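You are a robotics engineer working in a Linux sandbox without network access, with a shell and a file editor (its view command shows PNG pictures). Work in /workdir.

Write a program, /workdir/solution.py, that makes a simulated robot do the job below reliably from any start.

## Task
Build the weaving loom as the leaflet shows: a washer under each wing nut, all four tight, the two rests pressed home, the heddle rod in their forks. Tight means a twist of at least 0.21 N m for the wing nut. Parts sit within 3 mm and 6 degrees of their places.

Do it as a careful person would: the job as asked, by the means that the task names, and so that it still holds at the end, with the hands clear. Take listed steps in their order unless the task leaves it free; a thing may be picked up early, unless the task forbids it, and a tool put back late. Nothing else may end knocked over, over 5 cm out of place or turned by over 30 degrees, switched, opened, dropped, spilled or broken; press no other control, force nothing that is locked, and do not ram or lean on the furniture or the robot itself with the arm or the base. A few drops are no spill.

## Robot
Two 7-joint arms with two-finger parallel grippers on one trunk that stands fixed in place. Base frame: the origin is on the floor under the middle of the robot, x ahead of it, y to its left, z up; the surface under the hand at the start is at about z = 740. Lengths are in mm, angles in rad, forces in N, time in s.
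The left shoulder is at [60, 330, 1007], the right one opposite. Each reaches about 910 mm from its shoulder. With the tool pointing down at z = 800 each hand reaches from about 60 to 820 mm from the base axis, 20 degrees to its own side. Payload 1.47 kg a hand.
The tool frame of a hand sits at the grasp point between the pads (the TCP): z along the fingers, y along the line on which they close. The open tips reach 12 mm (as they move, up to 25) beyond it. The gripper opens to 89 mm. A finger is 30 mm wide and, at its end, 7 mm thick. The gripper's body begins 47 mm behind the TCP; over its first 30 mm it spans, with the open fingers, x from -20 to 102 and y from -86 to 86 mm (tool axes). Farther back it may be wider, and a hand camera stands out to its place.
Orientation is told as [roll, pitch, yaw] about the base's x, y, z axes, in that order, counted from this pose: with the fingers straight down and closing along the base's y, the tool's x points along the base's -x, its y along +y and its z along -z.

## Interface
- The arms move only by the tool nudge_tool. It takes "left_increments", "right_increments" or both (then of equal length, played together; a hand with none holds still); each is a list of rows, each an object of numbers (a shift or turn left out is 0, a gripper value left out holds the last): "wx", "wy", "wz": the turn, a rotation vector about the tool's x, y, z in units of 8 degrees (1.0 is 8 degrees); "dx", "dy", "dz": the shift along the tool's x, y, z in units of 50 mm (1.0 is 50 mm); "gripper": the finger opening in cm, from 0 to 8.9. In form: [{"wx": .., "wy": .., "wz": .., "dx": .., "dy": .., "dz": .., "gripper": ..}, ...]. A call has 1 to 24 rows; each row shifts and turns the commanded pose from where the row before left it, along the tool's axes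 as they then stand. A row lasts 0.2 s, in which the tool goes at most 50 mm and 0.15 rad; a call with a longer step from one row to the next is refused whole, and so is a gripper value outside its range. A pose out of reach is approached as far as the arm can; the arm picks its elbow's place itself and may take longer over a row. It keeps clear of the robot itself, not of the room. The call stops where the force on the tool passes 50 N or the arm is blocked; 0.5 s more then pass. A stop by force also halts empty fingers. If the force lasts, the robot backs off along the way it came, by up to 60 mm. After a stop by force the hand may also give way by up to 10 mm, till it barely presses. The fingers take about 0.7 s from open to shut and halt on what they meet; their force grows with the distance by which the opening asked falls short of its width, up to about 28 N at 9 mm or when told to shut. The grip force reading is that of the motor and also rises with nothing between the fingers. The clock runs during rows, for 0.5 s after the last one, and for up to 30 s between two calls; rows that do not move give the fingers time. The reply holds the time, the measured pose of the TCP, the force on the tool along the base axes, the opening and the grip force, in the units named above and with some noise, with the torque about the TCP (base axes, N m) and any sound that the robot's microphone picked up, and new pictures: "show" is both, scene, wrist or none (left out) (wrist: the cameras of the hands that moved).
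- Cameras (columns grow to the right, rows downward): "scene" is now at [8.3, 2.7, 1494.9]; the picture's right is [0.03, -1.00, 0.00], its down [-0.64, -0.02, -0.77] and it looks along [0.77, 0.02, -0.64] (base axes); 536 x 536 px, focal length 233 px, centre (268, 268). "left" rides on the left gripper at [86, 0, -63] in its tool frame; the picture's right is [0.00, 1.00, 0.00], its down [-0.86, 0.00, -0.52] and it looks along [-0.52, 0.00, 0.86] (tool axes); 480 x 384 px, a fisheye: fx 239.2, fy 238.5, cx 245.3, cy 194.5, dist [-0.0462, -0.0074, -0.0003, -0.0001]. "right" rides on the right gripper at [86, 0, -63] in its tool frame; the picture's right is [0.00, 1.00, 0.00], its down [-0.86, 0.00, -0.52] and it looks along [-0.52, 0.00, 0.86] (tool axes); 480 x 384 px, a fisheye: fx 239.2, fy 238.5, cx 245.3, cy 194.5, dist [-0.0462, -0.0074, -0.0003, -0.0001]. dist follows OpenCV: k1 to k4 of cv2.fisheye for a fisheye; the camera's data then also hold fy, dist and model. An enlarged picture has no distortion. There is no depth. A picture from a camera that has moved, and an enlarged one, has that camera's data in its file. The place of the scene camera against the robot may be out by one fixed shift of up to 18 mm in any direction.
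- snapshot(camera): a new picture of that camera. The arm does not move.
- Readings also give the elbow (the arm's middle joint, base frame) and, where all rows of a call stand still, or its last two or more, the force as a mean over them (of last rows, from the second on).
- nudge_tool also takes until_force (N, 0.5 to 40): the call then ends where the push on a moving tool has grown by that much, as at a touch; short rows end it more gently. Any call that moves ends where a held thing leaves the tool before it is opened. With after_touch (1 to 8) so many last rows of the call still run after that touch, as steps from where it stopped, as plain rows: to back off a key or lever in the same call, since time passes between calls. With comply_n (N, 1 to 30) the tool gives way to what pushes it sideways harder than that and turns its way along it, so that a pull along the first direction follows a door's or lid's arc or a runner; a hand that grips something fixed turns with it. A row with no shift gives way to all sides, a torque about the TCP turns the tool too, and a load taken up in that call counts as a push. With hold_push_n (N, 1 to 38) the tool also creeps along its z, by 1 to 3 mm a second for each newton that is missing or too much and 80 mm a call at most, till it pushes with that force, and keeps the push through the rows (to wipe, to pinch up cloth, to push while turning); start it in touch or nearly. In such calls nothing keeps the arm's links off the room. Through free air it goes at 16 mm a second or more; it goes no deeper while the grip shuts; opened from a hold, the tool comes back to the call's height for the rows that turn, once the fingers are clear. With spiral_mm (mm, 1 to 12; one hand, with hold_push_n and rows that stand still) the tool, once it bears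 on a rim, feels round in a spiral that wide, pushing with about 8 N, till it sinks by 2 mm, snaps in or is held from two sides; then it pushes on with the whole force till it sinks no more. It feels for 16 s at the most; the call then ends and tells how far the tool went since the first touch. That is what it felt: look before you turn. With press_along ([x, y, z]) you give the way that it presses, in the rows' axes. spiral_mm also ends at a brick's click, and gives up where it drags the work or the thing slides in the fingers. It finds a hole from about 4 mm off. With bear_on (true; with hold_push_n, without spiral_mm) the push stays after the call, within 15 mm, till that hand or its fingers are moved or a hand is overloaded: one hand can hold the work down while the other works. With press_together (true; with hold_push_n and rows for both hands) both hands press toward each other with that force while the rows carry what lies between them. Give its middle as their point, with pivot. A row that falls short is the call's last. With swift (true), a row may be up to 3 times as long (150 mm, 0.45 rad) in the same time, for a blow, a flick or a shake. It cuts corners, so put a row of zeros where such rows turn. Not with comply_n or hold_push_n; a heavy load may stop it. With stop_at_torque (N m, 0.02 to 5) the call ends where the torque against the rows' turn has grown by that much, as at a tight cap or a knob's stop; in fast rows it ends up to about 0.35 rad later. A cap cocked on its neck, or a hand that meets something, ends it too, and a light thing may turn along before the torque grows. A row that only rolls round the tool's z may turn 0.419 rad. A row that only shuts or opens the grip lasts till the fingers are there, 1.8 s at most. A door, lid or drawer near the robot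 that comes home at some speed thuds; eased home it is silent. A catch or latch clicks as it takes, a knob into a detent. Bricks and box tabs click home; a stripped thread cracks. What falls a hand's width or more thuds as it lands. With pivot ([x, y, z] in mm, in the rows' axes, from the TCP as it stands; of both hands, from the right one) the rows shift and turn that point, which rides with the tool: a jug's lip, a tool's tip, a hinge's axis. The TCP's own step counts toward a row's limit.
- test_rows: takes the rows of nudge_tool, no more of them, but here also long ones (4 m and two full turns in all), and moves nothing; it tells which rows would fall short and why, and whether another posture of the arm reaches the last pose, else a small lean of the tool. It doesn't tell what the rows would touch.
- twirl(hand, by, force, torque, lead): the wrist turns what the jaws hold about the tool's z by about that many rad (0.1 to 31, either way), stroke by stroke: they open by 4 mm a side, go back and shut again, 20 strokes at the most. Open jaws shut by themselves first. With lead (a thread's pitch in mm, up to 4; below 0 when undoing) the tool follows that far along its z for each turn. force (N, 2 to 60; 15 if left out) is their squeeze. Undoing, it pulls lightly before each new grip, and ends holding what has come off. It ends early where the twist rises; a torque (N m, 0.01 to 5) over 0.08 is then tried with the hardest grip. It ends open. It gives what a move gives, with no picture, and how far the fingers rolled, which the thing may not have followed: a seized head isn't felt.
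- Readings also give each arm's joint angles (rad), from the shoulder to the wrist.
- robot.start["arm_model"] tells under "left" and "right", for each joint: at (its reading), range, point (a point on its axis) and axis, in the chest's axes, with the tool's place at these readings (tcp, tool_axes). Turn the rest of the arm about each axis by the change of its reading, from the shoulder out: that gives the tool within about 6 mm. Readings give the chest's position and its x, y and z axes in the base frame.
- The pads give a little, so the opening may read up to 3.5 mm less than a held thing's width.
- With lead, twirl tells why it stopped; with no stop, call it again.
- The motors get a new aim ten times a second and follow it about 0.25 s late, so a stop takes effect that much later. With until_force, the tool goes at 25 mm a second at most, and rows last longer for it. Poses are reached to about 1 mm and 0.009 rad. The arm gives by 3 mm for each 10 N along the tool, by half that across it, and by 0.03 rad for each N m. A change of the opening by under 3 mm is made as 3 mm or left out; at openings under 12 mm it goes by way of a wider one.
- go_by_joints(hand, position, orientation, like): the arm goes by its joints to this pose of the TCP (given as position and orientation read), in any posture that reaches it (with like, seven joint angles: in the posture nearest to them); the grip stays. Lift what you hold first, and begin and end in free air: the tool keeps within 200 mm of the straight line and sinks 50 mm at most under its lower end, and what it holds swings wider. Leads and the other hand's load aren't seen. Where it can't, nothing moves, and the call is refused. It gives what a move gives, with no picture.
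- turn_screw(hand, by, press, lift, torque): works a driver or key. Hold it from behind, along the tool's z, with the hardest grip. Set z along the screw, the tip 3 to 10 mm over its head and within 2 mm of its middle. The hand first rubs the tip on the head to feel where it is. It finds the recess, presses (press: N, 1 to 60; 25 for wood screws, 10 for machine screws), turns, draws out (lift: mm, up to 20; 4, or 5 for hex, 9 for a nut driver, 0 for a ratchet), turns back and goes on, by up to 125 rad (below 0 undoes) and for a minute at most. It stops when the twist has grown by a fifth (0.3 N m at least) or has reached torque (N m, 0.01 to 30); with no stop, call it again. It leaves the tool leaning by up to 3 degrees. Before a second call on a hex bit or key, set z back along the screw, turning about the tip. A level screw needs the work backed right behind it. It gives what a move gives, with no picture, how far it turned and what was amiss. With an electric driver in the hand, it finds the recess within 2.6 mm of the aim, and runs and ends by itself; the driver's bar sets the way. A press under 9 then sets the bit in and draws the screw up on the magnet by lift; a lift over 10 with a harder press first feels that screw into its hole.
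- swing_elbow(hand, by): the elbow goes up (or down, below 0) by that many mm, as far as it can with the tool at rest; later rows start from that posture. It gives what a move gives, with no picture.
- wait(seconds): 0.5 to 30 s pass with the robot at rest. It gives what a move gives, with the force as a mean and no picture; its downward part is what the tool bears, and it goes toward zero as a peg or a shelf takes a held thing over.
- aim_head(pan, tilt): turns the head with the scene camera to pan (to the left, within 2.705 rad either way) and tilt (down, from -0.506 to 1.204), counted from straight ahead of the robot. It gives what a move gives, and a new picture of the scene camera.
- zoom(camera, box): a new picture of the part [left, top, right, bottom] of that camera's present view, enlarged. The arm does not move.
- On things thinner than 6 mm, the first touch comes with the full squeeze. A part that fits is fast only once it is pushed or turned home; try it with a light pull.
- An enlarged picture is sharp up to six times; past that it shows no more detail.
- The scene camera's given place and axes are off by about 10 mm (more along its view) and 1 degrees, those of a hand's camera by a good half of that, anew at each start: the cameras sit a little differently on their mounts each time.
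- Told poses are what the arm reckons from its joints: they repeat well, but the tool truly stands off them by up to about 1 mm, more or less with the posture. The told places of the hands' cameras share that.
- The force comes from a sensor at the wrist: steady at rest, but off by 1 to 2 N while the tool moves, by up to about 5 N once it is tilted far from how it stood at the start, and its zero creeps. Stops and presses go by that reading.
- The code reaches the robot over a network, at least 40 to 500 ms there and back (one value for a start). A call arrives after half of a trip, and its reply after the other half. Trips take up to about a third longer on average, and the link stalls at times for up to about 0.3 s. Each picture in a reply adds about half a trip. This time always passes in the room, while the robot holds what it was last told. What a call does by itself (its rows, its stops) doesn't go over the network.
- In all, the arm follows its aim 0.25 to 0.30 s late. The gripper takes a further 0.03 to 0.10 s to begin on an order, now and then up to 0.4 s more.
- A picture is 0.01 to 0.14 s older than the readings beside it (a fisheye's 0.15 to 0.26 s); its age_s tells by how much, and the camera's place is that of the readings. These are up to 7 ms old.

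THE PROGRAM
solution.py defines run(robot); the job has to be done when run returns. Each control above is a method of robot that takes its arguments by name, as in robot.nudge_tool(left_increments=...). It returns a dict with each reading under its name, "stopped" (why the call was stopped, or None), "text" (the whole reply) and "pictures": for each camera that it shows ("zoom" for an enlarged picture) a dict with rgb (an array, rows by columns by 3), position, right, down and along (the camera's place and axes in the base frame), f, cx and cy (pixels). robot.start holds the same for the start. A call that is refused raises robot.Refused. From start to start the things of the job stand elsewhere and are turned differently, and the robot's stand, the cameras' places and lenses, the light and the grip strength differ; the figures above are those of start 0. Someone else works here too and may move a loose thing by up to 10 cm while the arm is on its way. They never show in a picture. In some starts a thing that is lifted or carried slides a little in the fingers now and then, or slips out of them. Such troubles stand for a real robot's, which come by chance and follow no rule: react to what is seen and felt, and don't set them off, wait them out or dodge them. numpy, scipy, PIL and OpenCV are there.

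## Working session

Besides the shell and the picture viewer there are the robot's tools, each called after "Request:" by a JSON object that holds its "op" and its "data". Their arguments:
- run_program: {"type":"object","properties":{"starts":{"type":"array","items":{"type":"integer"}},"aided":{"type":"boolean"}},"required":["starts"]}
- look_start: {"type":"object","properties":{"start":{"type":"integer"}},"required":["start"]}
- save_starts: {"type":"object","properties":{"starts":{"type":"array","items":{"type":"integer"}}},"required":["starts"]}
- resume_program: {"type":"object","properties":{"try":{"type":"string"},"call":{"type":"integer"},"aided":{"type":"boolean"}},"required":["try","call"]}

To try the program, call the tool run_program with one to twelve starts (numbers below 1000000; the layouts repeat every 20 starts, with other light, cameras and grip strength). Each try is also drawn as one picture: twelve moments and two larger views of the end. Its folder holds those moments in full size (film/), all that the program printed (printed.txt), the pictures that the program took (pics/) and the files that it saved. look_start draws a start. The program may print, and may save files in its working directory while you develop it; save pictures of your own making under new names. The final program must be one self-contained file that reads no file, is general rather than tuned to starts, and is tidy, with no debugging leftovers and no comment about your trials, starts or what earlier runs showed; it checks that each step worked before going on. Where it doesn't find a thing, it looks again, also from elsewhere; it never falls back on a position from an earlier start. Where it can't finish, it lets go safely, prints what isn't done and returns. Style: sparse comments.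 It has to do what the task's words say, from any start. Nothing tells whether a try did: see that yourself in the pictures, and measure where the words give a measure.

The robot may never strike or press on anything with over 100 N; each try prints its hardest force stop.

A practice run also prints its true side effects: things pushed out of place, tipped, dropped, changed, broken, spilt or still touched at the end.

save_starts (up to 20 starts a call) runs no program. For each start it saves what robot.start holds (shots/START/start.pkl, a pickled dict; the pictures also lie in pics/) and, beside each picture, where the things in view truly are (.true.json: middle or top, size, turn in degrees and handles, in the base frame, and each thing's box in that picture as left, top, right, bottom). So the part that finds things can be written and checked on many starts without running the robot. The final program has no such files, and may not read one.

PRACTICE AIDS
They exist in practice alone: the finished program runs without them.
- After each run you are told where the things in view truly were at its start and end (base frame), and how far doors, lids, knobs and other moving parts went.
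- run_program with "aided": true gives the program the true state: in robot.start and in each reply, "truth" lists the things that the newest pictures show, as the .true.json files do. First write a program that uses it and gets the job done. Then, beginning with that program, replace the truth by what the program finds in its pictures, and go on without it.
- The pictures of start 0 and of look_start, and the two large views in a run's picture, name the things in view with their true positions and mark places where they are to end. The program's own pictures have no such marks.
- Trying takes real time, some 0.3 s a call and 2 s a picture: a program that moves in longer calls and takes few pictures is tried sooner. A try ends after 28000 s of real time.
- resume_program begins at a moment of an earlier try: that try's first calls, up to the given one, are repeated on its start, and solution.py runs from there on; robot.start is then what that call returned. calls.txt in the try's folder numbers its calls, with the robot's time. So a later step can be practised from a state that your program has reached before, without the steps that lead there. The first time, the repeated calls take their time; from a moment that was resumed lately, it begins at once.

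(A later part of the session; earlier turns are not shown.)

```bash
cd /workdir; cat job.py
```

```text
from work import *

BEAM_TOP = RAIL_H + BEAM_H
CORNERS = np.array([(s * HOLE_X, t * STUD_X, STUD_TOP) for s in (1, -1) for t in (1, -1)])
PLACES = [(kind, slot) for kind in (rail, beam, washer, nut, rest, rod) for slot in range(kind.count)]
AROUND_NUT, PINCH_Z = 42, 10.5 + tip_depth(2.5)
SEATED, TIGHT, TWIST_PER_RAD = 0.12, 0.35, 0.5


def any_way(place):
    return [(0.0, frame(rz(a), place)) for a in np.arange(12) * np.pi / 6]


def upright(thing):
    return thing.T[2, 2] > 0.98


class Frame(Worker):
    """Keeps track of what is built. The site has the rails along its y; slots count from far to near and from left to right."""

    site = checked = None

    def mounted(self, kind, slot):
        return next((t for t in self.bench.all(kind, built=True) if t.slot == slot), None)

    def built(self):
        return [t for t in self.bench.things[1:] if t.built]

    def tight_nuts(self):
        return [t for t in self.bench.all(nut) if t.fast]

    @property
    def stage(self):
        return len(self.built()), len(self.tight_nuts())

    def mount(self, thing, slot):
        thing.built, thing.slot = True, slot
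        thing.offset = inv(self.place(thing.kind, slot)) @ thing.T

    def stud_tops(self):
        return np.array([top for side in (0, 1) for top in
                         sorted(apply(self.mounted(rail, side).T, [(s * STUD_X, 0, STUD_TOP) for s in (1, -1)]), key=lambda p: -p[1])])

    def place(self, kind, slot):
        """Where a part belongs, as the rails lie now."""
        if kind is rail:
            return self.site @ frame(p=(HOLE_X, -HOLE_X)[slot] * X) @ QUARTER
        if kind is rest:
            return self.mounted(rail, slot).T @ frame(p=RAIL_H * UP)
        tops = self.stud_tops()
        if kind in (washer, nut):
            return frame(p=tops[slot] + (BEAM_TOP + WASHER_H * (kind is nut) - STUD_TOP) * UP)
        a, b = tops[[slot, slot + 2]] if kind is beam else (tops[:2].mean(0), tops[2:].mean(0))
        return frame(heading(a - b), (a + b) / 2 + (RAIL_H + 28 * (kind is rod) - STUD_TOP) * UP)

    def follow_rails(self, poses):
        """Puts the rails at these poses, and the site and all that is built on them to suit."""
        for side, T in enumerate(poses):
            self.mounted(rail, side).T = T
        tops = self.stud_tops()
        self.site = frame(heading(tops[0] - tops[1]), np.r_[tops[:2, :2].mean(0), BOARD_Z]) @ inv(QUARTER) @ frame(p=-HOLE_X * X)
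        for t in self.built():
            t.T = t.T if t.kind is rail else self.place(t.kind, t.slot) @ t.offset

    def refit(self, views, point, reach=4.0, around=45):
        """Moves the rails to suit these views of what lies around the point, the last view most closely."""
        rails = [self.mounted(rail, side).T for side in (0, 1)]
        rails = [frame(rz(yaw_of(T)), np.r_[T[:2, 3], BOARD_Z]) for T in rails]
        centre, axes = frame(p=point), self.site[:3, :3]
        shares = [(T[:3, 3] - point) @ axes[:, 0] / (2 * HOLE_X) for T in rails]
        near = self.bench.near(point, around + 45)
        parts = [t for t in near if t in self.built() and t.kind is not nut and t.gap(point)[0] < around]
        sights = [[v.behind([t for t in near if t is not own]) for v in views] for own in parts]
        askew = [(v.tool - views[-1].tool)[:3, 1] for v in views]

        def move(x):
            whole = nudged(centre, np.r_[x[:3], 0, 0, x[3]]) @ inv(centre)
            self.follow_rails([whole @ nudged(T, share * np.r_[axes[:, :2] @ x[4:6], 0, 0, x[6]]) for T, share in zip(rails, shares)])

        def place(x):
            move(x)
            play = {beam: np.r_[x[8:10], 0], washer: np.r_[x[10:12], 0]}
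            return [(v, t.kind.shape, shifted(t.T, play.get(t.kind, 0) + x[7] * by))
                    for t, sight in zip(parts, sights) for v, by in zip(sight, askew)]

        loose = 0.4 if len(self.bench.all(beam, built=True)) == 2 else reach
        best, most = np.zeros(12), 0.45
        for wide, tinted in ((reach, 0.6), (reach, 0), (3 * reach, 0.6)):
            x, met = fit(place, [wide, wide, 1.2, 0.4 * wide, loose, wide, loose, 0.7, 0.6, 0.6, 0.3, 0.3], wide, rounds=8, tinted=tinted)
            best, most = (x, met) if met > most + 0.05 else (best, most)
            if most > 0.7:
                break
        move(best)
        if not best.any():
            raise Lost('the frame is not where it was')

    def gauge(self, views, kind, slot):
        """The pose of a part at that place in these views, or None if they show none."""
        known, home = self.mounted(kind, slot), self.place(kind, slot)
        if kind is nut:
            starts, spread, reach = [lifted(home, 2) @ frame(rz(a)) for a in np.arange(6) * np.pi / 6], [0.3, 0.3, 3, 0, 0, 20], 3
        elif kind is rest:
            starts, spread, reach = [lifted(home, h) for h in (0, 4, 8)], [0.5, 0.5, 3, 1, 1, 1], 2
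        else:
            starts, spread, reach = [known.T if kind is rail else home], [0.7, 0.7, 0.5, 0, 0, 0.3], 1.5
        T, met = max((self.bench.fit(views, Thing(kind, T), spread, reach, [known], rounds=8, tinted=0) for T in starts), key=lambda f: f[1])
        if kind is nut:
            met = np.sqrt(met * np.mean([agreement(view, Thing(nut, T), []) for view in views]))
        return T if met > 0.35 else None

    def covered(self, thing):
        return any(t.middle[2] > thing.middle[2] + 1 and t.gap(thing.points).min() < 2 for t in self.built())

    def audit(self):
        """Looks straight down on the rails: measures them and sees what is on them; gives the parts that are gone."""
        tops = self.stud_tops()
        spots = [tops[0], tops[:2].mean(0), tops[1], tops[3], tops[2:].mean(0), tops[2]]
        spots = spots if len(self.built()) >= PLACES.index((rest, 0)) else [spots[k] for k in (0, 2, 3, 5)]
        stands = {hand: [hand.eye_pose(spot, (0, 0.5, -0.5)[self.surveys % 3], 135) for spot in spots] for hand in self.hands}
        hand = max(self.hands, key=lambda h: min(h.arm.slack(T) for T in stands[h]))
        self.go(hand, hand.above(stands[hand][0], 0), opening=89)
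        views = []
        for spot, stand in zip(spots, stands[hand]):
            hand.insist(hand.move(hand.above(stand, 0), pause=2))
            views.append(hand.look(spot - 20 * UP, 42))
        self.refit(views, self.site[:3, 3], 4, 200)
        gone = [t for t in self.built() if not t.fast and not self.covered(t) and self.gauge(views, t.kind, t.slot) is None]
        self.bench.things = [t for t in self.bench.things if t not in gone]
        for kind, slot in PLACES[2:]:
            if not self.mounted(kind, slot) and all(self.mounted(*place) for place in PLACES[:PLACES.index((kind, 0))]):
                T = self.gauge(views, kind, slot)
                if T is not None:
                    self.bench.things.append(Thing(kind, T))
                    self.mount(self.bench.things[-1], slot)
        self.checked = self.stage
        return gone

    def check(self):
        for thing in self.audit():
            raise Lost(f'a {thing.kind.name} is not in its place')

    def find_frame(self, views):
        """Finds the rails under the beams anew, wherever the frame was pushed."""
        kept, self.bench.things = self.bench.things, self.bench.things[:1]
        found = self.bench.search(views, rail, 2, self.site[:2, 3] - 270, (540, 540))
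        self.bench.things = kept
        if len(found) < 2:
            raise Lost('the frame is not in sight')
        found.sort(key=lambda t: -t.middle @ self.site[:3, 0])
        self.follow_rails([nearer_way(t.T, self.mounted(rail, side).T) for side, t in enumerate(found)])
        self.refit(views, self.site[:3, 3], 5, 200)

    def take_stock(self, views):
        self.checked = None
        self.bench.things = [t for t in self.bench.things if t.built]
        if self.bench.all(beam):
            try:
                self.refit(views, self.site[:3, 3], 5, 200)
            except Lost:
                self.find_frame(views)
        else:
            for thing in self.built():
                thing.T, met = self.bench.fit(views, thing, [4, 4, 0.3, 0.1, 0.1, 2], 4)
                thing.built = met > 0.5
        if len(self.bench.all(rail, built=True)) == 2:
            self.audit()
        super().take_stock(views)


class Loom(Frame):
    """The steps of the job."""

    def begin(self):
        def cost(site):
            x, y = (site[:3, 3] - self.bench.board[:3, 3])[:2]
            blocking = sum(self.in_the_way(t, site) for t in self.bench.things[1:])
            return 0.4 * max(20 - self.slack_at(apply(site, CORNERS)), 0) + blocking + abs(x + 55) / 50 + abs(y - 30) / 200

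        self.prepare()
        sites = (self.bench.board @ frame(p=[x, y, 0]) for x in (-68, -62, -55) for y in range(-20, 150, 10))
        self.site = self.first_site = min(sites, key=cost)
        self.slides = Counter()

    def slack_at(self, tops):
        tools = frames(pointing(0), tops + 35 * UP)
        return np.max([hand.arm.slack(tools) for hand in self.hands], 0).min()

    def in_the_way(self, thing, site):
        return (not thing.built and thing.kind is not rail
                and (np.abs(apply(inv(site), thing.points)[:, :2]) < [HOLE_X + 24, 146]).all(1).any())

    def lay_rail(self):
        """Lays a rail, or first clears one thing out of its way."""
        for kind in {t.kind for t in self.bench.things if self.in_the_way(t, self.site)}:
            self.loose(kind)
        blocking = [t for t in self.bench.things if self.in_the_way(t, self.site)]
        slots = [side for side in (0, 1) if not self.mounted(rail, side)]
        if blocking:
            return self.put_aside(blocking[0])
        if len(self.loose(rail)) < len(slots):
            raise Lost('a rail is missing')
        options = []
        for thing, side in product(self.loose(rail), slots):
            place = Thing(rail, self.place(rail, side))
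            if all(place.gap(t.points).min() > 5 for t in self.bench.all(rail) if t is not thing):
                carry = self.planner.carries(thing, thing.T, either_way(place.T), GRIPS[rail])
                options.append((carry.cost if carry else 99, thing, side))
        if not options:
            return self.put_aside(min(self.loose(rail), key=lambda t: t.middle[0]))
        _, thing, side = min(options, key=lambda o: o[0])
        self.put(self.fetch(rail, either_way(self.place(rail, side)), suits=lambda t: t is thing), 0.35)
        self.mount(thing, side)
        self.site = nearer_way(thing.T, self.place(rail, side)) @ inv(self.place(rail, side)) @ self.site
        self.checked = None

    def askew(self):
        """Whether the near rail lies off its place beside the far one."""
        count, tight = self.stage
        if len(self.bench.all(beam, built=True)) == 2:
            share = abs(self.shear()) / (2.2 if tight < 4 else 2.8)
        else:
            share = max(abs(self.shear()) / 3.5, np.abs((apply(inv(self.site), self.stud_tops()) - CORNERS)[2:, 0]).max() / 1.5)
        return share > 1 + self.slides[count] / 8

    def out_of_reach(self):
        count, tight = self.stage
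        return len(self.bench.all(beam, built=True)) == 2 and tight < 4 and self.slack_at(self.stud_tops()) < 3 - self.slides[count]

    def shear(self):
        """How far the near rail has to move along its length."""
        return (self.place(rail, 1) - self.mounted(rail, 1).T)[:3, 3] @ self.site[:3, 1]

    def square(self):
        """Where tight nuts hold the frame askew they are undone, and the rail is slid a little too far for their next pull."""
        beyond = 0.0
        if self.tight_nuts() and not self.out_of_reach():
            beyond = np.clip(0.3 * self.shear(), -1.2, 1.2)
            self.loosen_nuts()
            self.check()
        self.slide_rail(beyond)

    def slide_rail(self, beyond):
        """Slides the near rail until the frame is square, or with the whole frame until that is within reach."""
        far, thing = (self.mounted(rail, side) for side in (0, 1))
        framed = len(self.bench.all(beam, built=True)) == 2
        change = nearer_way(self.place(rail, 1), thing.T) @ inv(thing.T)
        if self.out_of_reach():
            change = self.first_site @ inv(self.site)
        elif framed:
            change = frame(p=(self.shear() + beyond) * self.site[:3, 1])
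        self.checked = None
        self.slides[self.stage[0]] += 1
        carry = self.planner.carries(thing, thing.T, [(0, thing.T)], GRIPS[rail])
        carry = carry and self.approach(carry)
        if carry and self.clasp(carry):
            hand, start = carry.hand, thing.T
            self.regard(hand)
            tool = change @ carry.tool @ carry.grasp @ inv(hand.grasp)
            tool = frame(rz(yaw_of(tool @ inv(hand.pose))) @ hand.pose[:3, :3], np.r_[tool[:2, 3], hand.pose[2, 3]])
            hand.insist(hand.move(tool, step=1 + np.linalg.norm(tool - hand.pose) / 20, pause=1))
            hand.settle(tool, 0.3, STUD_X)
            self.let_go(hand, carry.release)
            if framed:
                moved = thing.T @ inv(start)
                across = self.site[:3, 0] * ((thing.T - start)[:3, 3] @ self.site[:3, 0])
                drawn = moved @ far.T if self.tight_nuts() else frame(moved[:3, :3] @ far.T[:3, :3], far.T[:3, 3] + across)
                self.follow_rails([drawn, thing.T])

    def sight_stud(self, hand, corner, last):
        """Measures a stud from two sides, turning the wrist in between and at last to that angle, and then the load."""
        top, views = self.stud_tops()[corner], []
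        for angle in (last - 1.45 * np.sign(last), last):
            hand.insist(hand.follow(hand.wound(angle), pause=2))
            views.append(hand.look(top - 10 * UP, 24))
        self.refit(views, top)
        self.regard(hand)
        return views

    def set_in(self, thing, slot):
        """Looks whether a part that was let go is in its place, and counts it as built if so."""
        hand, thing.T = self.busy[0], nearer_way(self.place(thing.kind, slot), thing.T)
        self.mount(thing, slot)
        if self.gauge(self.pictures_of(hand, thing), thing.kind, slot) is None:
            thing.built = False
            raise Lost(f'a {thing.kind.name} is not in its place')

    def lay_beam(self, end):
        carry = self.fetch(beam, either_way(self.place(beam, end)))
        hand, entry = carry.hand, STUD_TOP - RAIL_H

        def tool():
            return nearer_way(self.place(beam, end), carry.goal) @ inv(hand.grasp)

        for _ in range(3):
            self.go(hand, hand.above(shifted(tool(), (-90, 90)[end] * self.site[:3, 1]), entry + 60))
            self.regard(hand)
            tops = self.stud_tops()[[end, end + 2]]
            self.refit([hand.look(top - 10 * UP, 30) for top in tops], tops.mean(0), 3, HOLE_X)
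            hand.insist(hand.move(lifted(tool(), entry + 22)))
            self.line_up(hand, tool(), entry + 3, 0.3)
            if self.ease_in(hand, lifted(tool(), entry - 7), 2, 4) and self.lower(hand, tool(), 1.0, force=7) < 6:
                self.let_go(hand, carry.release, 70)
                return self.set_in(carry.thing, end)
            self.rise(hand, entry + 20)
        raise Trouble('a beam does not go onto its studs')

    def put_washer(self, corner):
        carry = self.fetch(washer, any_way(self.stud_tops()[corner] - 6 * UP))
        hand, thing = carry.hand, carry.thing
        for _ in range(3):
            self.go(hand, hand.above(carry.goal @ inv(hand.grasp), 35))
            self.sight_stud(hand, corner, hand.winding)
            tool = frame(rz(yaw_of(thing.T)), self.stud_tops()[corner]) @ inv(hand.grasp)
            self.line_up(hand, tool, 3, 0.3)
            if self.ease_in(hand, lifted(tool, -7), 3, 4.5):
                self.let_go(hand, carry.release, 30)
                return self.set_in(thing, corner)
            self.rise(hand, 25)
        raise Trouble('a washer does not go onto its stud')

    def start_nut(self, corner):
        """Sets a wing nut on the stud and screws it on, or first stands one on its foot."""
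        goals = any_way(self.stud_tops()[corner])
        if not self.planner.cheapest(self.loose(nut, upright), lambda thing: goals, [NUT_WINGS]):
            return self.put(self.fetch(nut, self.planner.upright_goals()))
        carry = self.fetch(nut, goals, [NUT_WINGS], upright)
        hand, thing = carry.hand, carry.thing
        for _ in range(3):
            self.go(hand, hand.above(carry.goal @ inv(carry.grasp), 30))
            if self.gauge(self.sight_stud(hand, corner, 1.8)[1:], washer, corner) is None:
                raise Lost('a washer is not in its place')
            if np.linalg.norm(hand.grasp[:2, 3]) > 2 or not upright(thing):
                raise Trouble('a wing nut has slid in the fingers')
            tool = shifted(hand.aim, self.stud_tops()[corner] - apply(hand.aim, hand.grasp[:3, 3]))
            self.line_up(hand, tool, 2.5, 0.3)
            if self.ease_in(hand, lifted(tool, -5), 3, 3) or self.caught(hand):
                hand.load = None
                self.mount(thing, corner)
                return self.screw_on(corner, hand)
            self.rise(hand, 25)
        raise Trouble('a wing nut does not go onto its stud')

    def pinch_nut(self, corner, winding=1.8):
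        """Takes a nut on its stud by the wings, with the wrist wound to about that angle."""
        thing = self.mounted(nut, corner)
        tool = frame(pointing(0), self.place(nut, corner)[:3, 3] + PINCH_Z * UP)
        hand = max(self.hands, key=lambda h: min(h.arm.slack(tool), 40) + 20 * (h in self.busy))
        self.go(hand, hand.above(tool, 35), opening=AROUND_NUT)
        views = []
        for angle in (winding - 1.5, winding):
            hand.insist(hand.follow(hand.wound(angle), pause=2))
            views.append(hand.look(thing.middle, 26))
        self.refit(views, thing.middle, 3)
        T = self.gauge(views, nut, corner)
        if T is None:
            raise Lost('a wing nut is not to be seen on its stud')
        thing.T = frame(rz(yaw_of(T)), np.r_[self.stud_tops()[corner][:2], T[2, 3]])
        hand.insist(hand.follow(hand.rolled(-wrap(yaw_of(T) - yaw_of(hand.aim) + 0.6, np.pi) + 0.6), pause=1))
        tool = frame(hand.aim[:3, :3], thing.T[:3, 3] + PINCH_Z * UP)
        self.line_up(hand, tool, 20)
        if self.lower(hand, tool) > 2:
            raise Trouble('the hand does not get around a wing nut')
        hand.grip(0)
        return hand

    def grip_anew(self, hand, axis, height):
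        """Lets go of the wings, goes back by half a turn if the wrist has room for that, and pinches them again."""
        hand.aim = hand.pose
        back = frame(rz(yaw_of(hand.pose)) @ np.diag([1, -1, -1]), np.r_[axis, height])
        count = 8 * (hand.winding < -0.3)
        poses = [hand.aim] + [back @ frame(rz(-np.pi * k / 8)) for k in range(count + 1)]
        hand.insist(hand.follow(poses, pause=2, openings={0: AROUND_NUT, len(poses) + 1: 0}))
        if hand.opening > 4:
            hand.grip(0)
        if not 1.5 < hand.opening < 4:
            raise Lost('the wings of a nut are not between the fingers')

    def screw_on(self, corner, hand=None):
        """Runs a nut down by half turns until it bears on the washer, and then tightens it."""
        hand = hand or self.pinch_nut(corner)
        thing, axis, seat = self.mounted(nut, corner), self.stud_tops()[corner][:2], self.place(nut, corner)[2, 3]
        gap = min(thing.T[2, 3] - seat, 5.5)
        for _ in range(24):
            start = hand.winding
            stopped = hand.follow(hand.rolled(min(start + 2.8, np.pi), 0.41 if gap > 1.8 else 0.14), hold_push_n=4, stop_at_torque=SEATED)
            gap = max(gap - (start - hand.winding) / 6, 0)
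            thing.T = frame(rz(yaw_of(hand.pose)), np.r_[axis, seat + gap])
            self.mount(thing, corner)
            self.grip_anew(hand, axis, seat + gap + PINCH_Z)
            if stopped and self.tighten(hand):
                thing.T, thing.fast = frame(rz(yaw_of(hand.pose)), np.r_[axis, seat]), True
                self.mount(thing, corner)
                return self.let_go(hand, AROUND_NUT, 30)
        raise Trouble('a wing nut does not get tight')

    def tighten(self, hand):
        """Turns the pinched nut on in short steps while pressing the frame to the board; tells whether it got tight."""
        start, twist, push, step = hand.winding, 0.0, 10, 0.13
        while twist < TIGHT and hand.winding - step > -2.8 and start - hand.winding < (0.8 if twist < 0.1 else 1.6):
            hand.insist(hand.follow(hand.rolled(step, 0.07), pause=3, hold_push_n=push))
            before, twist = twist, (hand.felt - hand.in_air)[1]
            if before > 0.15 and twist - before < 0.4 * TWIST_PER_RAD * step:
                push = 25
            step = np.clip((TIGHT + 0.04 - twist) / TWIST_PER_RAD, 0.1, 0.35)
        hand.aim = hand.pose
        return twist >= TIGHT

    def loosen_nuts(self):
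        self.checked = None
        for thing in self.tight_nuts():
            hand = self.pinch_nut(thing.slot, 0.3)
            thing.fast = False
            hand.follow(hand.rolled(-1.5, 0.14), hold_push_n=10)
            hand.aim = hand.pose
            self.let_go(hand, AROUND_NUT, 30)

    def put_rest(self, side):
        carry = self.fetch(rest, either_way(lifted(self.place(rest, side), 3)))
        hand, thing, snaps = carry.hand, carry.thing, carry.hand.snaps

        def tool():
            return nearer_way(self.place(rest, side), carry.goal) @ inv(hand.grasp)

        for _ in range(3):
            self.go(hand, hand.above(tool(), 55))
            middle = self.place(rest, side)[:3, 3]
            self.refit([hand.look(middle, 35)], middle, 3)
            self.regard(hand)
            self.line_up(hand, tool(), 14.5)
            if hand.snaps > snaps or self.ease_in(hand, lifted(tool(), 8), 1.5, 6) or hand.snaps > snaps or self.caught(hand):
                if hand.snaps == snaps:
                    self.lower(hand, tool(), force=15)
                thing.T, thing.fast = tool() @ hand.grasp, hand.snaps > snaps
                self.mount(thing, side)
                return self.let_go(hand, carry.release)
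            self.rise(hand, 25)
        raise Trouble('a rest does not go into its holes')

    def press_rest(self, side):
        """Presses on the fork, harder and harder, until the rest snaps home."""
        thing = self.mounted(rest, side)

        def tool():
            return frame(pointing(yaw_of(self.site)), self.place(rest, side)[:3, 3] + (REST_H + tip_depth(24)) * UP)

        hand = max(self.hands, key=lambda h: min(h.arm.slack(tool()), 40) + 20 * (h in self.busy))
        self.go(hand, hand.above(tool(), 45), opening=24)
        self.find_rest(hand, side)
        self.line_up(hand, tool(), 20)
        snaps = hand.snaps
        self.lower(hand, tool(), 2)
        for force in (12, 20, 28, 38):
            if hand.snaps == snaps:
                hand.follow([hand.aim] * 8, hold_push_n=force)
                hand.aim = hand.pose
        if hand.snaps == snaps:
            hand.shift(-16 * UP, step=0.7, until_force=40)
        self.rise(hand, 45)
        if hand.snaps > snaps or self.find_rest(hand, side) < 2:
            thing.T, thing.fast = nearer_way(self.place(rest, side), thing.T), True
            self.mount(thing, side)

    def find_rest(self, hand, side):
        """Measures a rest on its rail; tells how high it stands over its place."""
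        middle = self.mounted(rest, side).middle
        views = [hand.look(middle, 40)]
        self.refit(views, middle, 3)
        T = self.gauge(views, rest, side)
        if T is None:
            raise Lost('a rest is not in its place')
        return (T - self.place(rest, side))[2, 3]

    def put_rod(self):
        carry = self.fetch(rod, either_way(self.place(rod, 0)))
        hand = carry.hand

        def tool():
            return nearer_way(self.place(rod, 0), carry.goal) @ inv(hand.grasp)

        self.go(hand, hand.above(shifted(tool(), -70 * self.site[:3, 1]), 60))
        self.regard(hand)
        middles = np.array([self.mounted(rest, side).middle for side in (0, 1)])
        self.refit([hand.look(middle, 36) for middle in middles], middles.mean(0), 3, HOLE_X)
        hand.insist(hand.move(lifted(tool(), 40)))
        self.line_up(hand, tool(), 18, 0.4)
        if not self.ease_in(hand, tool(), 2.5, 5):
            raise Trouble('the rod does not go into the forks')
        self.let_go(hand, carry.release, 70)
        self.set_in(carry.thing, 0)

    def undone(self):
        """What is still to do, in order: words, step and its arguments."""
        if self.site is None:
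            yield 'find the parts', self.begin
            return
        for side in range(2):
            if not self.mounted(rail, side):
                yield f'lay rail {side + 1}', self.lay_rail
        count, tight = self.stage
        if len(self.bench.all(rail, built=True)) == 2:
            if self.checked is None or (self.checked != self.stage and (count in (2, 8, 12, len(PLACES)) and tight in (0, 4) or tight == 1)):
                yield 'check the frame', self.check
            elif self.checked == self.stage and (self.askew() or self.out_of_reach()):
                yield 'square the frame', self.square
        for end in range(2):
            if not self.mounted(beam, end):
                yield f'lay beam {end + 1}', self.lay_beam, end
        for corner in (0, 2, 1, 3):
            if not self.mounted(washer, corner):
                yield f'put on washer {corner + 1}', self.put_washer, corner
        for corner in range(4):
            if not self.mounted(nut, corner):
                yield f'screw on wing nut {corner + 1}', self.start_nut, corner
            elif not self.mounted(nut, corner).fast:
                yield f'tighten wing nut {corner + 1}', self.screw_on, corner
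        for side in range(2):
            if not self.mounted(rest, side):
                yield f'set in rest {side + 1}', self.put_rest, side
            elif not self.mounted(rest, side).fast:
                yield f'press home rest {side + 1}', self.press_rest, side
        if not self.mounted(rod, 0):
            yield 'lay the heddle rod in the forks', self.put_rod

    def free_hands(self):
        for hand in self.hands:
            if hand.load and not hand.load.built:
                self.put_back(hand)
            elif hand.pose[2, 3] < SWING_Z:
                self.let_go(hand, max(hand.opening + 5, AROUND_NUT * (hand.opening < 12)))

    def build(self):
        """Does step after step; after a mishap it puts down what it holds and looks at everything anew."""
        tries, upset = Counter(), False
        while True:
            words, step, *arguments = next(self.undone(), (None, None))
            stage = words, self.site is not None and len(self.built())
            tries[stage] += 1
            if step is None or tries[stage] > 14:
                return
            try:
                if upset:
                    self.free_hands()
                    if self.site is not None:
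                        self.survey()
                else:
                    step(*arguments)
                upset = False
            except Trouble as trouble:
                print(trouble)
                upset = True
```

```bash
cd /workdir; cat hand.py work.py
```

```text
from bench import *

DOWN = np.diag([-1.0, 1.0, -1.0])
LIKED = np.array([0.3, 0.4, 0.0, 1.3, 0.0, 0.9, 0.0])
SEEDS = [LIKED, LIKED + [0, 0, 0, 0.8, 1.5, 0, -2.2], LIKED + [0, 0, 0, 0.8, -1.5, 0, 2.2]]
SWING_Z = BOARD_Z + 90


def pointing(yaw, pitch=0.0):
    """Tool axes: at yaw 0 the camera is on the far side; pitch leans the hand back from its camera."""
    return rz(yaw + np.pi) @ DOWN @ turn([0, pitch, 0])


def lifted(T, height):
    return shifted(T, height * UP)


class Arm:
    def __init__(self, model, chest):
        self.at, self.range = np.array(model['at']), np.array(model['range'])
        self.point, self.axis = np.array(model['point']) + chest, unit(model['axis'])
        self.tool = frame(Rot.from_matrix(np.transpose(model['tool_axes'])).as_matrix(), np.add(model['tcp'], chest))
        self.shoulder = self.point[0]
        self.wrist = apply(inv(self.tool), self.point[5])
        self.span = 648.9
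        self.solved = {}

    def forward(self, q):
        T, points, axes = np.eye(4), [], []
        for R, p, a in zip(turn(self.axis * (q - self.at)[:, None]), self.point, self.axis):
            points.append(T[:3, :3] @ p + T[:3, 3]), axes.append(T[:3, :3] @ a)
            T = T @ frame(R, p - R @ p)
        return T @ self.tool, np.array(points), np.array(axes)

    def balls(self, q):
        """Centres and radii of balls that hold the forearm and the wrist."""
        T, points, axes = self.forward(q)
        wrist, hinge, z = points[5], axes[5], T[:3, 2]
        back = axes[4] * np.sign(axes[4] @ (points[3] - wrist))
        top = T[:3, 3] + z * self.wrist[2]
        centres = [wrist - 15 * hinge, wrist + 55 * hinge, wrist + 90 * back + 45 * hinge, wrist + 180 * back + 15 * hinge,
                   wrist + 260 * back, top, top + 60 * z, top + 120 * z]
        return np.array(centres), np.array([48, 48, 55, 55, 55, 48, 45, 45.0])

    def slack(self, T):
        """How much farther the arm could stretch at this pose."""
        z = T[..., :3, 2]
        d = T[..., :3, 3] + z * self.wrist[2] - self.shoulder
        along = (d * z).sum(-1)
        return self.span - np.hypot(along, np.sqrt((d * d).sum(-1) - along ** 2) - np.hypot(*self.wrist[:2]))

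    def solve(self, goal, q, liked=None, rounds=50):
        q = np.array(q, float)
        for i in range(rounds):
            T, points, axes = self.forward(q)
            e = np.r_[(goal[:3, 3] - T[:3, 3]) / 300, Rot.from_matrix(goal[:3, :3] @ T[:3, :3].T).as_rotvec()]
            settling = liked is not None and i < rounds // 2
            if not settling and np.linalg.norm(e) < 1e-3:
                return q
            J = np.vstack([np.cross(axes, T[:3, 3] - points).T / 300, axes.T])
            back = J.T @ np.linalg.inv(J @ J.T + 5e-4 * np.eye(6))
            d = back @ e
            if settling:
                d += 0.3 * (np.eye(7) - back @ J) @ (liked - q)
            q = np.clip(q + d / max(1, np.abs(d).max() / 0.4), self.range[:, 0] + 0.05, self.range[:, 1] - 0.05)
        return None

    def ease(self, q):
        """Above 0 where the joints have room, and the wrist and elbow stay clear of the table and the trunk."""
        elbow, wrist = self.forward(q)[1][[3, 5]]
        return min(250 * (np.minimum(q - self.range[:, 0], self.range[:, 1] - q).min() - 0.22), wrist[2] - TABLE_Z - 100,
                   elbow[2] - TABLE_Z - 250, np.hypot(*wrist[:2]) - 260, wrist[0] - 150)

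    def posture(self, goal, ease=0):
        """Joint angles near the pose with at least that ease, or None."""
        key = (ease, *np.r_[goal[:3, 3] / 20, goal[:3, 0] * 12, goal[:3, 2] * 12].round())
        if self.slack(goal) < 5:
            return None
        if key not in self.solved:
            found = (self.solve(goal, seed, LIKED) for seed in SEEDS)
            self.solved[key] = next((q for q in found if q is not None and self.ease(q) > ease), None)
        return self.solved[key]


class Hand:
    def __init__(self, robot, state, name):
        self.robot, self.state, self.name = robot, state, name
        self.side = 1 if name == 'left' else -1
        self.arm = Arm(state['arm_model'][name], state['chest position'])
        self.lens = View(state['pictures'][name])
        self.mount = inv(self.pose) @ self.lens.told
        self.fix, self.cast = np.eye(4), np.zeros(2)
        self.aim, self.rested = self.pose, True
        self.load, self.grasp = None, None
        self.in_air, self.snaps = self.felt, 0

    def reading(self, what):
        return np.array(self.state[f'{self.name}_{what}'], float)

    @property
    def pose(self):
        return frame(Rot.from_euler('xyz', self.reading('orientation')).as_matrix() @ DOWN, self.reading('position'))

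    @property
    def opening(self):
        return float(self.reading('gripper_width'))

    @property
    def joints(self):
        return self.reading('joint angles')

    @property
    def felt(self):
        """The upward force on the tool, and the twist against a screw's tightening."""
        return np.array([self.reading('wrist_force')[2], self.reading('ft_torque')[2]])

    @property
    def winding(self):
        """The last joint's angle, counted so that it falls as a screw is tightened."""
        return -self.joints[6] * np.sign(self.arm.axis[6] @ self.arm.tool[:3, 2])

    def call(self, control, **args):
        """Tells why the move ended early, if it did."""
        try:
            reply = getattr(self.robot, control)(**args)
        except self.robot.Refused as refusal:
            self.aim = self.pose
            raise Refusal(str(refusal))
        self.state.update(reply)
        off = inv(self.aim) @ self.pose
        give = np.linalg.norm(self.reading('wrist_force'))
        if reply['stopped'] or np.linalg.norm(off[:3, 3]) > 2.5 + 0.4 * give or angle_of(off[:3, :3]) > 0.025 + 0.002 * give:
            self.aim = self.pose
        self.rested = False
        self.snaps += 'snap' in reply['text'].partition('heard')[2]
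        if self.load:
            self.load.T = self.pose @ self.grasp
            if 'left the tool' in (reply['stopped'] or ''):
                name, self.load = self.load.kind.name, None
                raise Lost(f'a {name} has slipped out of the hand')
        return reply['stopped'] or ('the arm leant on something' if 'leant on' in reply['text'] else None)

    def way(self, start, goal, step):
        """Poses along a straight line, turning evenly."""
        spin = Rot.from_matrix(goal[:3, :3] @ start[:3, :3].T).as_rotvec()
        shift = goal[:3, 3] - start[:3, 3]
        n = int(np.ceil(max(np.linalg.norm(shift) / step, np.linalg.norm(spin) / 0.14, 1e-3)))
        return [frame(turn(spin * s) @ start[:3, :3], start[:3, 3] + shift * s) for s in np.arange(1, n + 1) / n]

    def follow(self, poses, pause=0, openings=None, **how):
        """Plays the poses, then that many still rows, with openings by row; tells why the hand stopped, if it did."""
        poses = poses + poses[-1:] * pause
        for first in range(0, len(poses), 24):
            rows = []
            for i, T in enumerate(poses[first:first + 24], first):
                d = inv(self.aim) @ T
                values = np.r_[d[:3, 3] / 50, Rot.from_matrix(d[:3, :3]).as_rotvec() / np.radians(8)].round(6)
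                rows.append({k: float(v) for k, v in zip(('dx', 'dy', 'dz', 'wx', 'wy', 'wz'), values) if v})
                if i in (openings or {}):
                    rows[-1]['gripper'] = float(np.clip(openings[i], 0, 89)) / 10
                rows[-1] = rows[-1] or {'dz': 0.0}
                self.aim = T
            stopped = self.call('nudge_tool', **{f'{self.name}_increments': rows}, **how)
            if stopped:
                return stopped
        self.rested = pause > 1
        return None

    def move(self, *goals, step=40.0, **how):
        poses = [self.aim]
        for goal in goals:
            poses += self.way(poses[-1], goal, step)
        return self.follow(poses[1:], **how)

    def shift(self, by, **how):
        return self.move(shifted(self.aim, by), **how)

    def rolled(self, angle, step=0.41):
        """The poses of a turn about the tool's own axis."""
        n = int(np.ceil(abs(angle) / step + 1e-6))
        return [self.aim @ frame(rz(angle * s)) for s in np.arange(1, n + 1) / n]

    def wound(self, angle, step=0.41):
        return self.rolled(self.winding - angle, step)

    def settle(self, goal, within=0.35, lever=30.0):
        """Works off what the joints leave short of the pose."""
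        for _ in range(4):
            off = goal[:3, :3] @ self.pose[:3, :3].T
            miss = goal[:3, 3] - self.pose[:3, 3]
            if max(np.linalg.norm(miss[:2]), abs(miss[2]) / 2, lever * angle_of(off)) < within:
                break
            self.move(frame(off @ self.aim[:3, :3], self.aim[:3, 3] + miss), pause=1)

    def grip(self, opening):
        stopped = self.follow([self.aim], openings={0: opening})
        self.rested = True
        return stopped

    def rest(self):
        if not self.rested:
            self.follow([self.aim])
            self.rested = True

    def above(self, T, height):
        """The pose so much higher, drawn in as far as the arm's reach asks."""
        T = lifted(T, height)
        while self.arm.slack(T) < 6:
            T = shifted(T, 2 * unit((self.arm.shoulder - T[:3, 3]) * [1, 1, 0.2]))
        return T

    def outline(self):
        """The corners of the hand and its load, in tool axes."""
        corners = [box(*b) for b in hand_boxes(self.opening)]
        return np.vstack(corners + ([apply(self.grasp, self.load.kind.shape.V)] if self.load else []))

    def route(self, a, b, wall, depth=3):
        """Postures by which the joints go from a to b in nearly straight legs, high enough and short of the wall."""
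        outline, path, low, far = self.outline(), [], [], []
        for q in np.linspace(a, b, 13):
            T, (centres, radii) = self.arm.forward(q)[0], self.arm.balls(q)
            swept = apply(T, outline)
            path.append(T)
            low.append(SWING_Z - min(swept[:, 2].min(), (centres[:, 2] - radii).min()))
            far.append(max(swept[:, 0].max(), (centres[:, 0] + radii).max()) - wall + 15)
        line = np.array(path)[:, :3, 3] - path[0][:3, 3]
        stray = np.linalg.norm(line - np.linspace(0, line[-1], 13), axis=1).max()
        if depth == 0 or (stray < 140 and max(low) < max(low[0], low[-1], 10) + 8 and max(far) < max(far[0], far[-1], -2) + 2
                          and line[:, 2].min() > min(line[-1, 2], 0) - 30):
            return [b]
        middle = self.arm.solve(self.above(shifted(path[6], -max(max(far) + 10, 0) * X), max(max(low), 0)), (a + b) / 2)
        middle = (a + b) / 2 if middle is None else middle
        return self.route(a, middle, wall, depth - 1) + self.route(middle, b, wall, depth - 1)

    def swing(self, posture, wall):
        for q in self.route(self.joints, posture, wall):
            self.aim = T = self.arm.forward(q)[0]
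            stopped = self.call('go_by_joints', hand=self.name, position=T[:3, 3].tolist(), like=q.tolist(),
                                orientation=Rot.from_matrix(T[:3, :3] @ DOWN).as_euler('xyz').tolist())
            self.aim = self.pose
            self.insist(stopped)

    def travel(self, goal, wall=np.inf, opening=None):
        """Goes up, over by the joints, and down to the pose, keeping on this side of the wall."""
        like = next((q for q in (self.arm.posture(goal, ease) for ease in (0, -40)) if q is not None), None)
        if like is None:
            raise Trouble(f'the {self.name} hand cannot reach {goal[:3, 3].round()}')
        off = inv(self.aim) @ goal
        if np.linalg.norm(off[:3, 3]) > 50 or angle_of(off[:3, :3]) > 0.35 or np.abs(like - self.joints).max() > 0.5:
            start, end = (self.above(T, max(SWING_Z - apply(T, self.outline())[:, 2].min(), 0)) for T in (self.aim, goal))
            if start[2, 3] > self.aim[2, 3] + 5:
                self.insist(self.move(start, step=30))
            exact = self.arm.solve(end, like)
            like = like if exact is None else exact
            try:
                self.swing(like, wall)
            except Refusal:
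                self.insist(self.move(self.above(self.aim, 60)))
                self.swing(self.arm.posture(frame(pointing(0), [450, 300 * self.side, 960])), wall)
                self.swing(like, wall)
        self.insist(self.move(goal, step=30, pause=2, openings=None if opening is None else {0: opening}))

    def insist(self, stopped):
        if stopped:
            raise Trouble(f'the {self.name} hand was stopped: {stopped}')

    def view(self, picture):
        view = View(picture, self.fix, self.cast)
        view.tool = view.told @ inv(self.mount)
        body = [box(*b) for b in hand_boxes(self.opening)[[0, 2, 7, 10]]]
        view.hidden_by = [(Shape(finger_parts(self.opening) + body), view.tool)]
        view.margin = 0.3 if self.opening < 5 else 1.5
        return view

    def zoom(self, left, top, right, bottom):
        self.rest()
        self.in_air = self.felt
        reply = self.robot.zoom(camera=self.name, box=[int(left), int(top), int(right), int(bottom)])
        return self.view(reply['pictures']['zoom'])

    def look(self, points, margin=8.0):
        """An enlarged picture that holds these points with a margin in mm."""
        self.rest()
        self.lens.T = self.pose @ self.mount @ self.fix
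        points = np.reshape(points, (-1, 3))
        uv = self.lens.project(points)
        half = np.clip(np.ptp(uv, axis=0).max() / 2 + margin * self.lens.scale(points.mean(0)), 36, 150)
        centre = np.clip((uv.min(0) + uv.max(0)) / 2, half, self.lens.size - half)
        return self.zoom(*(centre - half), *(centre + half))

    def eye_pose(self, target, yaw, height):
        """The upright pose that has the camera so high over the target."""
        R = pointing(yaw)
        return frame(R, target + height * UP - R @ self.mount[:3, 3])

    def study_fingers(self):
        """Finds how the camera sits on its mount from the outlines of the fingers."""
        self.travel(frame(pointing(-self.side * 1.9, 0.85), [370, 400 * self.side, 890]))
        self.fingers = []
        for opening, area in ((89, (120, 134, 370, 384)), (50, (150, 194, 340, 384)), (20, (160, 200, 330, 370))):
            self.grip(opening)
            view = self.zoom(*area)
            view.hidden_by = []
            self.fingers.append((view, finger_shape(self.opening)))
        tries = []
        for x, y in ((0, 0), (6, 0), (-6, 0), (0, 7), (0, -7)):
            tries.append(self.fit_mount(frame(p=[x, y, 0]), 9))
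            if tries[-1][-1] > 0.9:
                break
        self.fix = self.fit_mount(max(tries, key=lambda found: found[-1])[0], 1)[0]

    def fit_mount(self, fix, reach, stands=(), board=np.eye(4)):
        """The camera's mount and the board's pose that best suit the fingers and these sets of views."""
        def place(x):
< truncated lines 315-336 >
... puts down things with either hand."""

    def __init__(self, robot):
        self.robot, self.state = robot, dict(robot.start)
        self.hands = [Hand(robot, self.state, name) for name in ('left', 'right')]
        self.busy = list(self.hands)
        self.bench = self.planner = self.carry = None
        self.surveys = 0

    def park(self, hand):
        hand.travel(frame(pointing(0, 0.1), [380, 520 * hand.side, 980]), self.bench.wall)

    def go(self, hand, goal, **how):
        for other in self.busy:
            if other is not hand:
                self.park(other)
        self.busy = [hand]
        hand.travel(goal, self.bench.wall, **how)

    def prepare(self):
        try:
            self.bench = Bench([View(picture) for picture in self.state['pictures'].values()])
        except Trouble:
            views = []
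            for hand in self.hands:
                hand.travel(frame(pointing(0, 0.2), [480, 280 * hand.side, 1080]))
                views.append(hand.view(self.robot.snapshot(camera=hand.name)['pictures'][hand.name]))
            self.bench = Bench(views)
        self.planner = Planner(self.bench, self.hands)
        for hand in self.hands:
            hand.study_fingers()
        self.busy, views = [], []
        for hand in self.hands:
            middle = apply(self.bench.board, [-70, 330 * hand.side, 0])
            self.go(hand, hand.above(hand.eye_pose(middle, 2.2 * hand.side, 200), 0), opening=89)
            side = [hand.look(middle + [x, 0, 0], 130) for x in (-40, 160)]
            tiles = self.overview(hand, 0)
            board = refine(side + tiles, BOARD, self.bench.board, [20, 20, 0, 0, 0, 3], 25, step=12)[0]
            hand.fix, self.bench.holders.T, _ = hand.fit_mount(hand.fix, 5, [side, tiles], board)
            hand.cast = self.bench.cast(tiles)
            for view in tiles:
                view.T, view.cast = view.told @ hand.fix, hand.cast
            views += tiles
        self.take_stock(views)

    def overview(self, hand, variant):
        """Enlarged pictures of the hand's half of the table; each variant is taken from another place."""
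        x, y, yaw = ((-130, 250, 0), (-180, 150, 0.7), (-150, 330, -0.7))[variant % 3]
        place = apply(self.bench.board, [x, y * hand.side, 310])
        self.go(hand, hand.above(frame(pointing(yaw * hand.side, 0.2), place), 0), opening=89)
        return [hand.look(apply(self.bench.board, [x, y * hand.side, 0]), 125) for x in (-290, -70, 110) for y in (110, 330, 520)]

    def survey(self):
        self.surveys += 1
        self.take_stock([view for hand in self.hands for view in self.overview(hand, self.surveys)])

    def take_stock(self, views):
        bench = self.bench
        bench.things = [t for t in bench.things if t.built]
        for kind in (rail, beam, rod, nut, rest, washer):
            bench.search(views, kind, kind.count - len(bench.all(kind)), bench.board[:2, 3] - [420, 560], (600, 1110))

    def pictures_of(self, hand, thing):
        if thing.kind.radius < 60:
            return [hand.look(thing.points, 9)]
        along = thing.kind.points[:, 0]
        return [hand.look(thing.points[s * along > 20], 8) for s in (1, -1)]

    def inspect(self, hand, thing):
        """Measures where a loose thing lies from where the hand is."""
        bench, views = self.bench, self.pictures_of(hand, thing)
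        if thing.kind in LYING:
            found, sure = bench.best_pose(views, thing.kind, thing.middle, [thing], guesses=[thing.T])
            T, good = found.T, sure > (0.25 if same_turn(found.T[:3, :3], thing.T[:3, :3], 0.15) else 0.4)
        else:
            flat = [0, 0, 0] if thing.kind is washer else [3, 3, 3] if thing.kind is not rod else [0, 0, 3]
            trial = Thing(thing.kind, bench.fit(views, thing, [5, 5, 1.5] + flat, 6 if thing.kind.radius > 60 else 3.5)[0])
            trial.T, met = bench.fit(views, trial, [2, 2, 0.7] + flat, 1.5, skip=[thing], tinted=0.6)
            trial.T = levelled(trial)
            bench.set_down(trial, views[0], 4, [thing])
            T, met = bench.fit(views, trial, [2, 2, 0.7, 0.2, 0.2, flat[2]], 1.5, skip=[thing], tinted=0.6)
            good = met > 0.55
        if not good:
            raise Lost(f'a {thing.kind.name} is not where it was')
        thing.T, thing.studied = T, True

    def study(self, thing):
        """Looks closely, from two sides, at a small thing and those of its kind next to it."""
        bench, kind = self.bench, thing.kind
        group = [t for t in bench.all(kind, built=False) if not t.studied and np.linalg.norm(t.middle - thing.middle) < 2 * kind.radius]
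        points = np.vstack([t.points for t in group])
        stands = [(hand, hand.eye_pose(points.mean(0) + 25 * rz(yaw) @ X, yaw, 160)) for hand in self.hands for yaw in (0.0, -0.7, 0.7)]
        hand, stand = max(stands, key=lambda s: min(s[0].arm.slack(s[1]), 60) + 20 * (s[0] in self.busy) - 20 * abs(s[1][1, 0]))
        self.go(hand, hand.above(stand, 0), opening=89)
        views = [hand.look(points, 0.6 * kind.radius)]
        aside = max((hand.aim @ frame(p=70 * s * Y) for s in (1, -1)), key=hand.arm.slack)
        hand.insist(hand.move(hand.above(aside, 0), pause=2))
        views.append(hand.look(points, 0.6 * kind.radius))
        bench.things = [t for t in bench.things if t not in group]
        found = bench.search(views, kind, len(group), points.min(0)[:2] - 15, np.ptp(points, axis=0)[:2] + 30)
        for t in found:
            guesses = [old.T for old in (t, *group) if np.linalg.norm(old.middle - t.middle) < kind.radius]
            better, sure = bench.best_pose(views, kind, t.middle, [t], guesses=guesses)
            t.T, t.studied = better.T, sure > 0.25
        if sum(t.studied for t in found) < len(group):
            raise Lost(f'a {kind.name} is not where it was')

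    def regard(self, hand):
        """Measures how the load sits in the hand."""
        thing, views = hand.load, self.pictures_of(hand, hand.load)
        thing.T = views[0].tool @ hand.grasp
        T, met = self.bench.held_pose(views, thing, hand.opening < 5)
        if met < 0.55:
            raise Lost(f'the {thing.kind.name} is not to be seen in the hand')
        thing.T, hand.grasp = T, inv(views[0].tool) @ T

    def lower(self, hand, goal, beyond=0.0, force=3.5):
        """Goes down to the pose, slowly at last, and stops at a touch; tells how far above the pose it ends."""
        end = shifted(hand.aim, goal[:3, 3] - hand.pose[:3, 3])
        slow = lifted(end, min(4, hand.aim[2, 3] - end[2, 3]))
        hand.follow(hand.way(hand.aim, slow, 10) + hand.way(slow, lifted(end, -beyond), 1), until_force=force)
        return hand.pose[2, 3] - goal[2, 3]

    def ease_in(self, hand, goal, short, force):
        """Lowers the load to the pose, feeling around where it bears on a rim; tells whether it ends less than so short."""
        axes, centre = heading(hand.aim[:3, 0]), apply(goal, hand.grasp[:3, 3])
        ways = [np.r_[s * axes[:, k], 0, 0, 0] for k in (0, 1) for s in (1, -1, 0)]
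        ways += [np.r_[0, 0, 0, 0, 0, 2 * s] for s in (1, -1, 0) if hand.load.kind is rest]
        for width in (0, 1.5, 2.5):
            if width:
                pressed = frame(p=-centre) @ lifted(hand.aim, -1.0)
                poses = [nudged(frame(p=centre), width * way) @ pressed for way in ways]
                hand.move(*(T for T in poses for _ in range(2)), until_force=15)
            if self.lower(hand, goal, 0.5, force) < short:
                return True
        return False

    def caught(self, hand):
        """Lifts the load a little; where the frame comes up with it, sets it down again and tells so."""
        start = hand.pose
        hand.move(lifted(hand.aim, 8), step=2, pause=6)
        if hand.felt[0] > hand.in_air[0] - 0.6:
            return False
        self.lower(hand, start, 1.0)
        return True

    def line_up(self, hand, goal, height, within=0.35, **how):
        """Goes to that height straight above the pose, exactly; with a load it stops at a touch."""
        over = lifted(goal, height)
        hand.insist(hand.move(over, pause=1, **(dict(step=10, until_force=6) if hand.load else how)))
        hand.settle(over, within, hand.load.kind.radius if hand.load else 30)

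    def rise(self, hand, height):
        goal = hand.above(hand.aim, height)
        for _ in range(2):
            first = lifted(hand.aim, min(10, height))
            stopped = hand.follow(hand.way(hand.aim, first, 4) + hand.way(first, goal, 20), pause=2)
            if not stopped:
                break
        hand.insist(stopped)

    def approach(self, carry):
        """Looks at the thing from above its grip; gives the same carry for where it truly lies, if there is one."""
        hand, thing = carry.hand, carry.thing
        self.go(hand, hand.above(carry.tool, 70 if thing.kind.radius > 60 else 42), opening=carry.opening)
        self.inspect(hand, thing)
        exact = self.planner.carries(thing, thing.T, either_way(carry.goal), [carry.grip], [hand], carry.cost + 3)
        if exact and angle_of(exact.tool[:3, :3].T @ carry.tool[:3, :3]) < 0.4 and np.linalg.norm((exact.tool - carry.tool)[:3, 3]) < 60:
            return exact
        self.planner.failed.append((hand, carry.tool))
        return None

    def clasp(self, carry):
        """Goes down around the thing and grips it; tells whether that worked."""
        hand, grip = carry.hand, carry.grip
        self.line_up(hand, carry.tool, 35, openings={0: carry.opening})
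        tips = apply(carry.tool, grip.lows)
        grounded = (tips[:, 2] - self.bench.ground(tips, 1.5)).min() < 0.8
        for other in self.bench.near(carry.thing.middle, carry.thing.kind.radius + 5):
            other.studied &= other.gap(carry.thing.points).min() > 4
        if self.lower(hand, carry.tool, 2.0 * grounded) < 2.5:
            if not hand.grip(max(grip.width - 9, 0)) and max(grip.width - 4, 1.5) < hand.opening < grip.width + 2:
                self.carry = carry
                hand.load, hand.grasp = carry.thing, inv(hand.pose) @ carry.tool @ carry.grasp
                hand.grasp[1, 3] = carry.grasp[1, 3]
                return True
            hand.grip(carry.opening)
        self.planner.failed.append((hand, carry.tool))
        self.rise(hand, 45)
        return False

    def let_go(self, hand, opening, height=50):
        hand.load = None
        hand.grip(opening)
        self.rise(hand, height)

    def put(self, carry, within=0.8):
        """Sets the load down at the carry's goal and sees how it lies."""
        hand, thing = carry.hand, carry.thing
        planned = carry.goal @ inv(carry.grasp)
        self.go(hand, hand.above(planned, 35))
        self.regard(hand)
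        tool = carry.goal @ inv(hand.grasp)
        if thing.kind in LYING:
            held, within = planned @ hand.grasp, 3
            tool = shifted(planned, (self.planner.laid(thing.kind, held[:3, :3], apply(carry.goal, thing.kind.middle)) - held)[:3, 3])
        self.line_up(hand, tool, 10, within)
        beyond = 0.7 if thing.kind is nut else 2.0
        if self.lower(hand, tool, beyond) > 6 and self.lower(hand, tool, beyond, 7) > (9 if thing.kind in LYING else 6):
            raise Trouble(f'something is in the way of the {thing.kind.name}')
        self.let_go(hand, carry.release)
        if thing.kind is nut and thing.T[2, 2] > 0.6:
            thing.T = righted(thing)
        try:
            self.inspect(hand, thing)
        except Lost:
            if thing.kind not in LYING:
                raise
            thing.studied = False

    def put_back(self, hand):
        """Sets the load down where it was taken, or failing that where it is."""
        try:
            if hand.load.kind in LYING and any(t.built for t in self.bench.near(hand.load.middle, 30)) and self.caught(hand):
                self.let_go(hand, self.carry.opening)
            elif hand.pose[2, 3] > self.carry.tool[2, 3] + 3:
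                self.go(hand, hand.above(self.carry.tool, 45))
                hand.insist(hand.move(lifted(self.carry.tool, 30)))
        except Trouble as trouble:
            print(trouble)
        if hand.load:
            P = hand.load.points
            self.lower(hand, lifted(hand.pose, -(P[:, 2] - self.bench.ground(P)).min()), 2.0)
            self.let_go(hand, self.carry.opening)

    def put_aside(self, thing):
        self.put(self.fetch(thing.kind, self.planner.resting_goals(thing), suits=lambda t: t is thing))

    def make_room(self, things):
        """Pushes one of the things, none of which can be gripped, into the open, or moves what hems them in."""
        stroke = self.planner.push(things)
        for kind in () if stroke and stroke[0] < -2.5 else LYING:
            near = self.loose(kind, lambda t: t not in things and min(t.gap(thing.middle)[0] for thing in things) < 90)
            carry = self.planner.cheapest(near, self.planner.resting_goals, GRIPS[kind])
            if carry:
                return self.put_aside(carry.thing)
        if stroke is None:
            raise Trouble(f'there is no way to take a {things[0].kind.name}')
        self.push(*stroke[1:])

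    def push(self, thing, hand, start, end):
        self.go(hand, hand.above(start, 45), opening=0)
        self.line_up(hand, start, 40, 0.6)
        self.planner.failed.append((hand, start))
        if self.lower(hand, start) < 2:
            hand.shift((end - start)[:3, 3], step=4, until_force=10)
            thing.T = shifted(thing.T, 0.8 * (hand.pose - start)[:3, 3] * [1, 1, 0])
            hand.shift(0.1 * (start - end)[:3, 3])
        self.rise(hand, 45)
        for other in self.bench.near(thing.middle, 50):
            other.studied = False

    def loose(self, kind, suits=lambda thing: True):
        """The loose things of a kind; those that may lie in any way have been looked at closely."""
        while kind in LYING and any(not t.studied for t in self.bench.all(kind, built=False)):
            self.study(next(t for t in self.bench.all(kind, built=False) if not t.studied))
        return [t for t in self.bench.all(kind, built=False) if suits(t)]

    def fetch(self, kind, goals, grips=None, suits=lambda thing: True):
        """Ends with a thing of the kind in a hand, in a grip that suits one of the (cost, pose) goals."""
        for _ in range(10):
            things = self.loose(kind, suits)
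            if not things:
                raise Lost(f'a {kind.name} is missing')
            carry, final = self.planner.first_carry(things, goals, grips or GRIPS[kind])
            if carry is None:
                self.make_room(things)
                continue
            carry = self.approach(carry)
            if carry and self.clasp(carry):
                self.rise(carry.hand, 45)
                self.regard(carry.hand)
                if final:
                    return carry
                self.put(carry)
        raise Trouble(f'a {kind.name} could not be taken')
```

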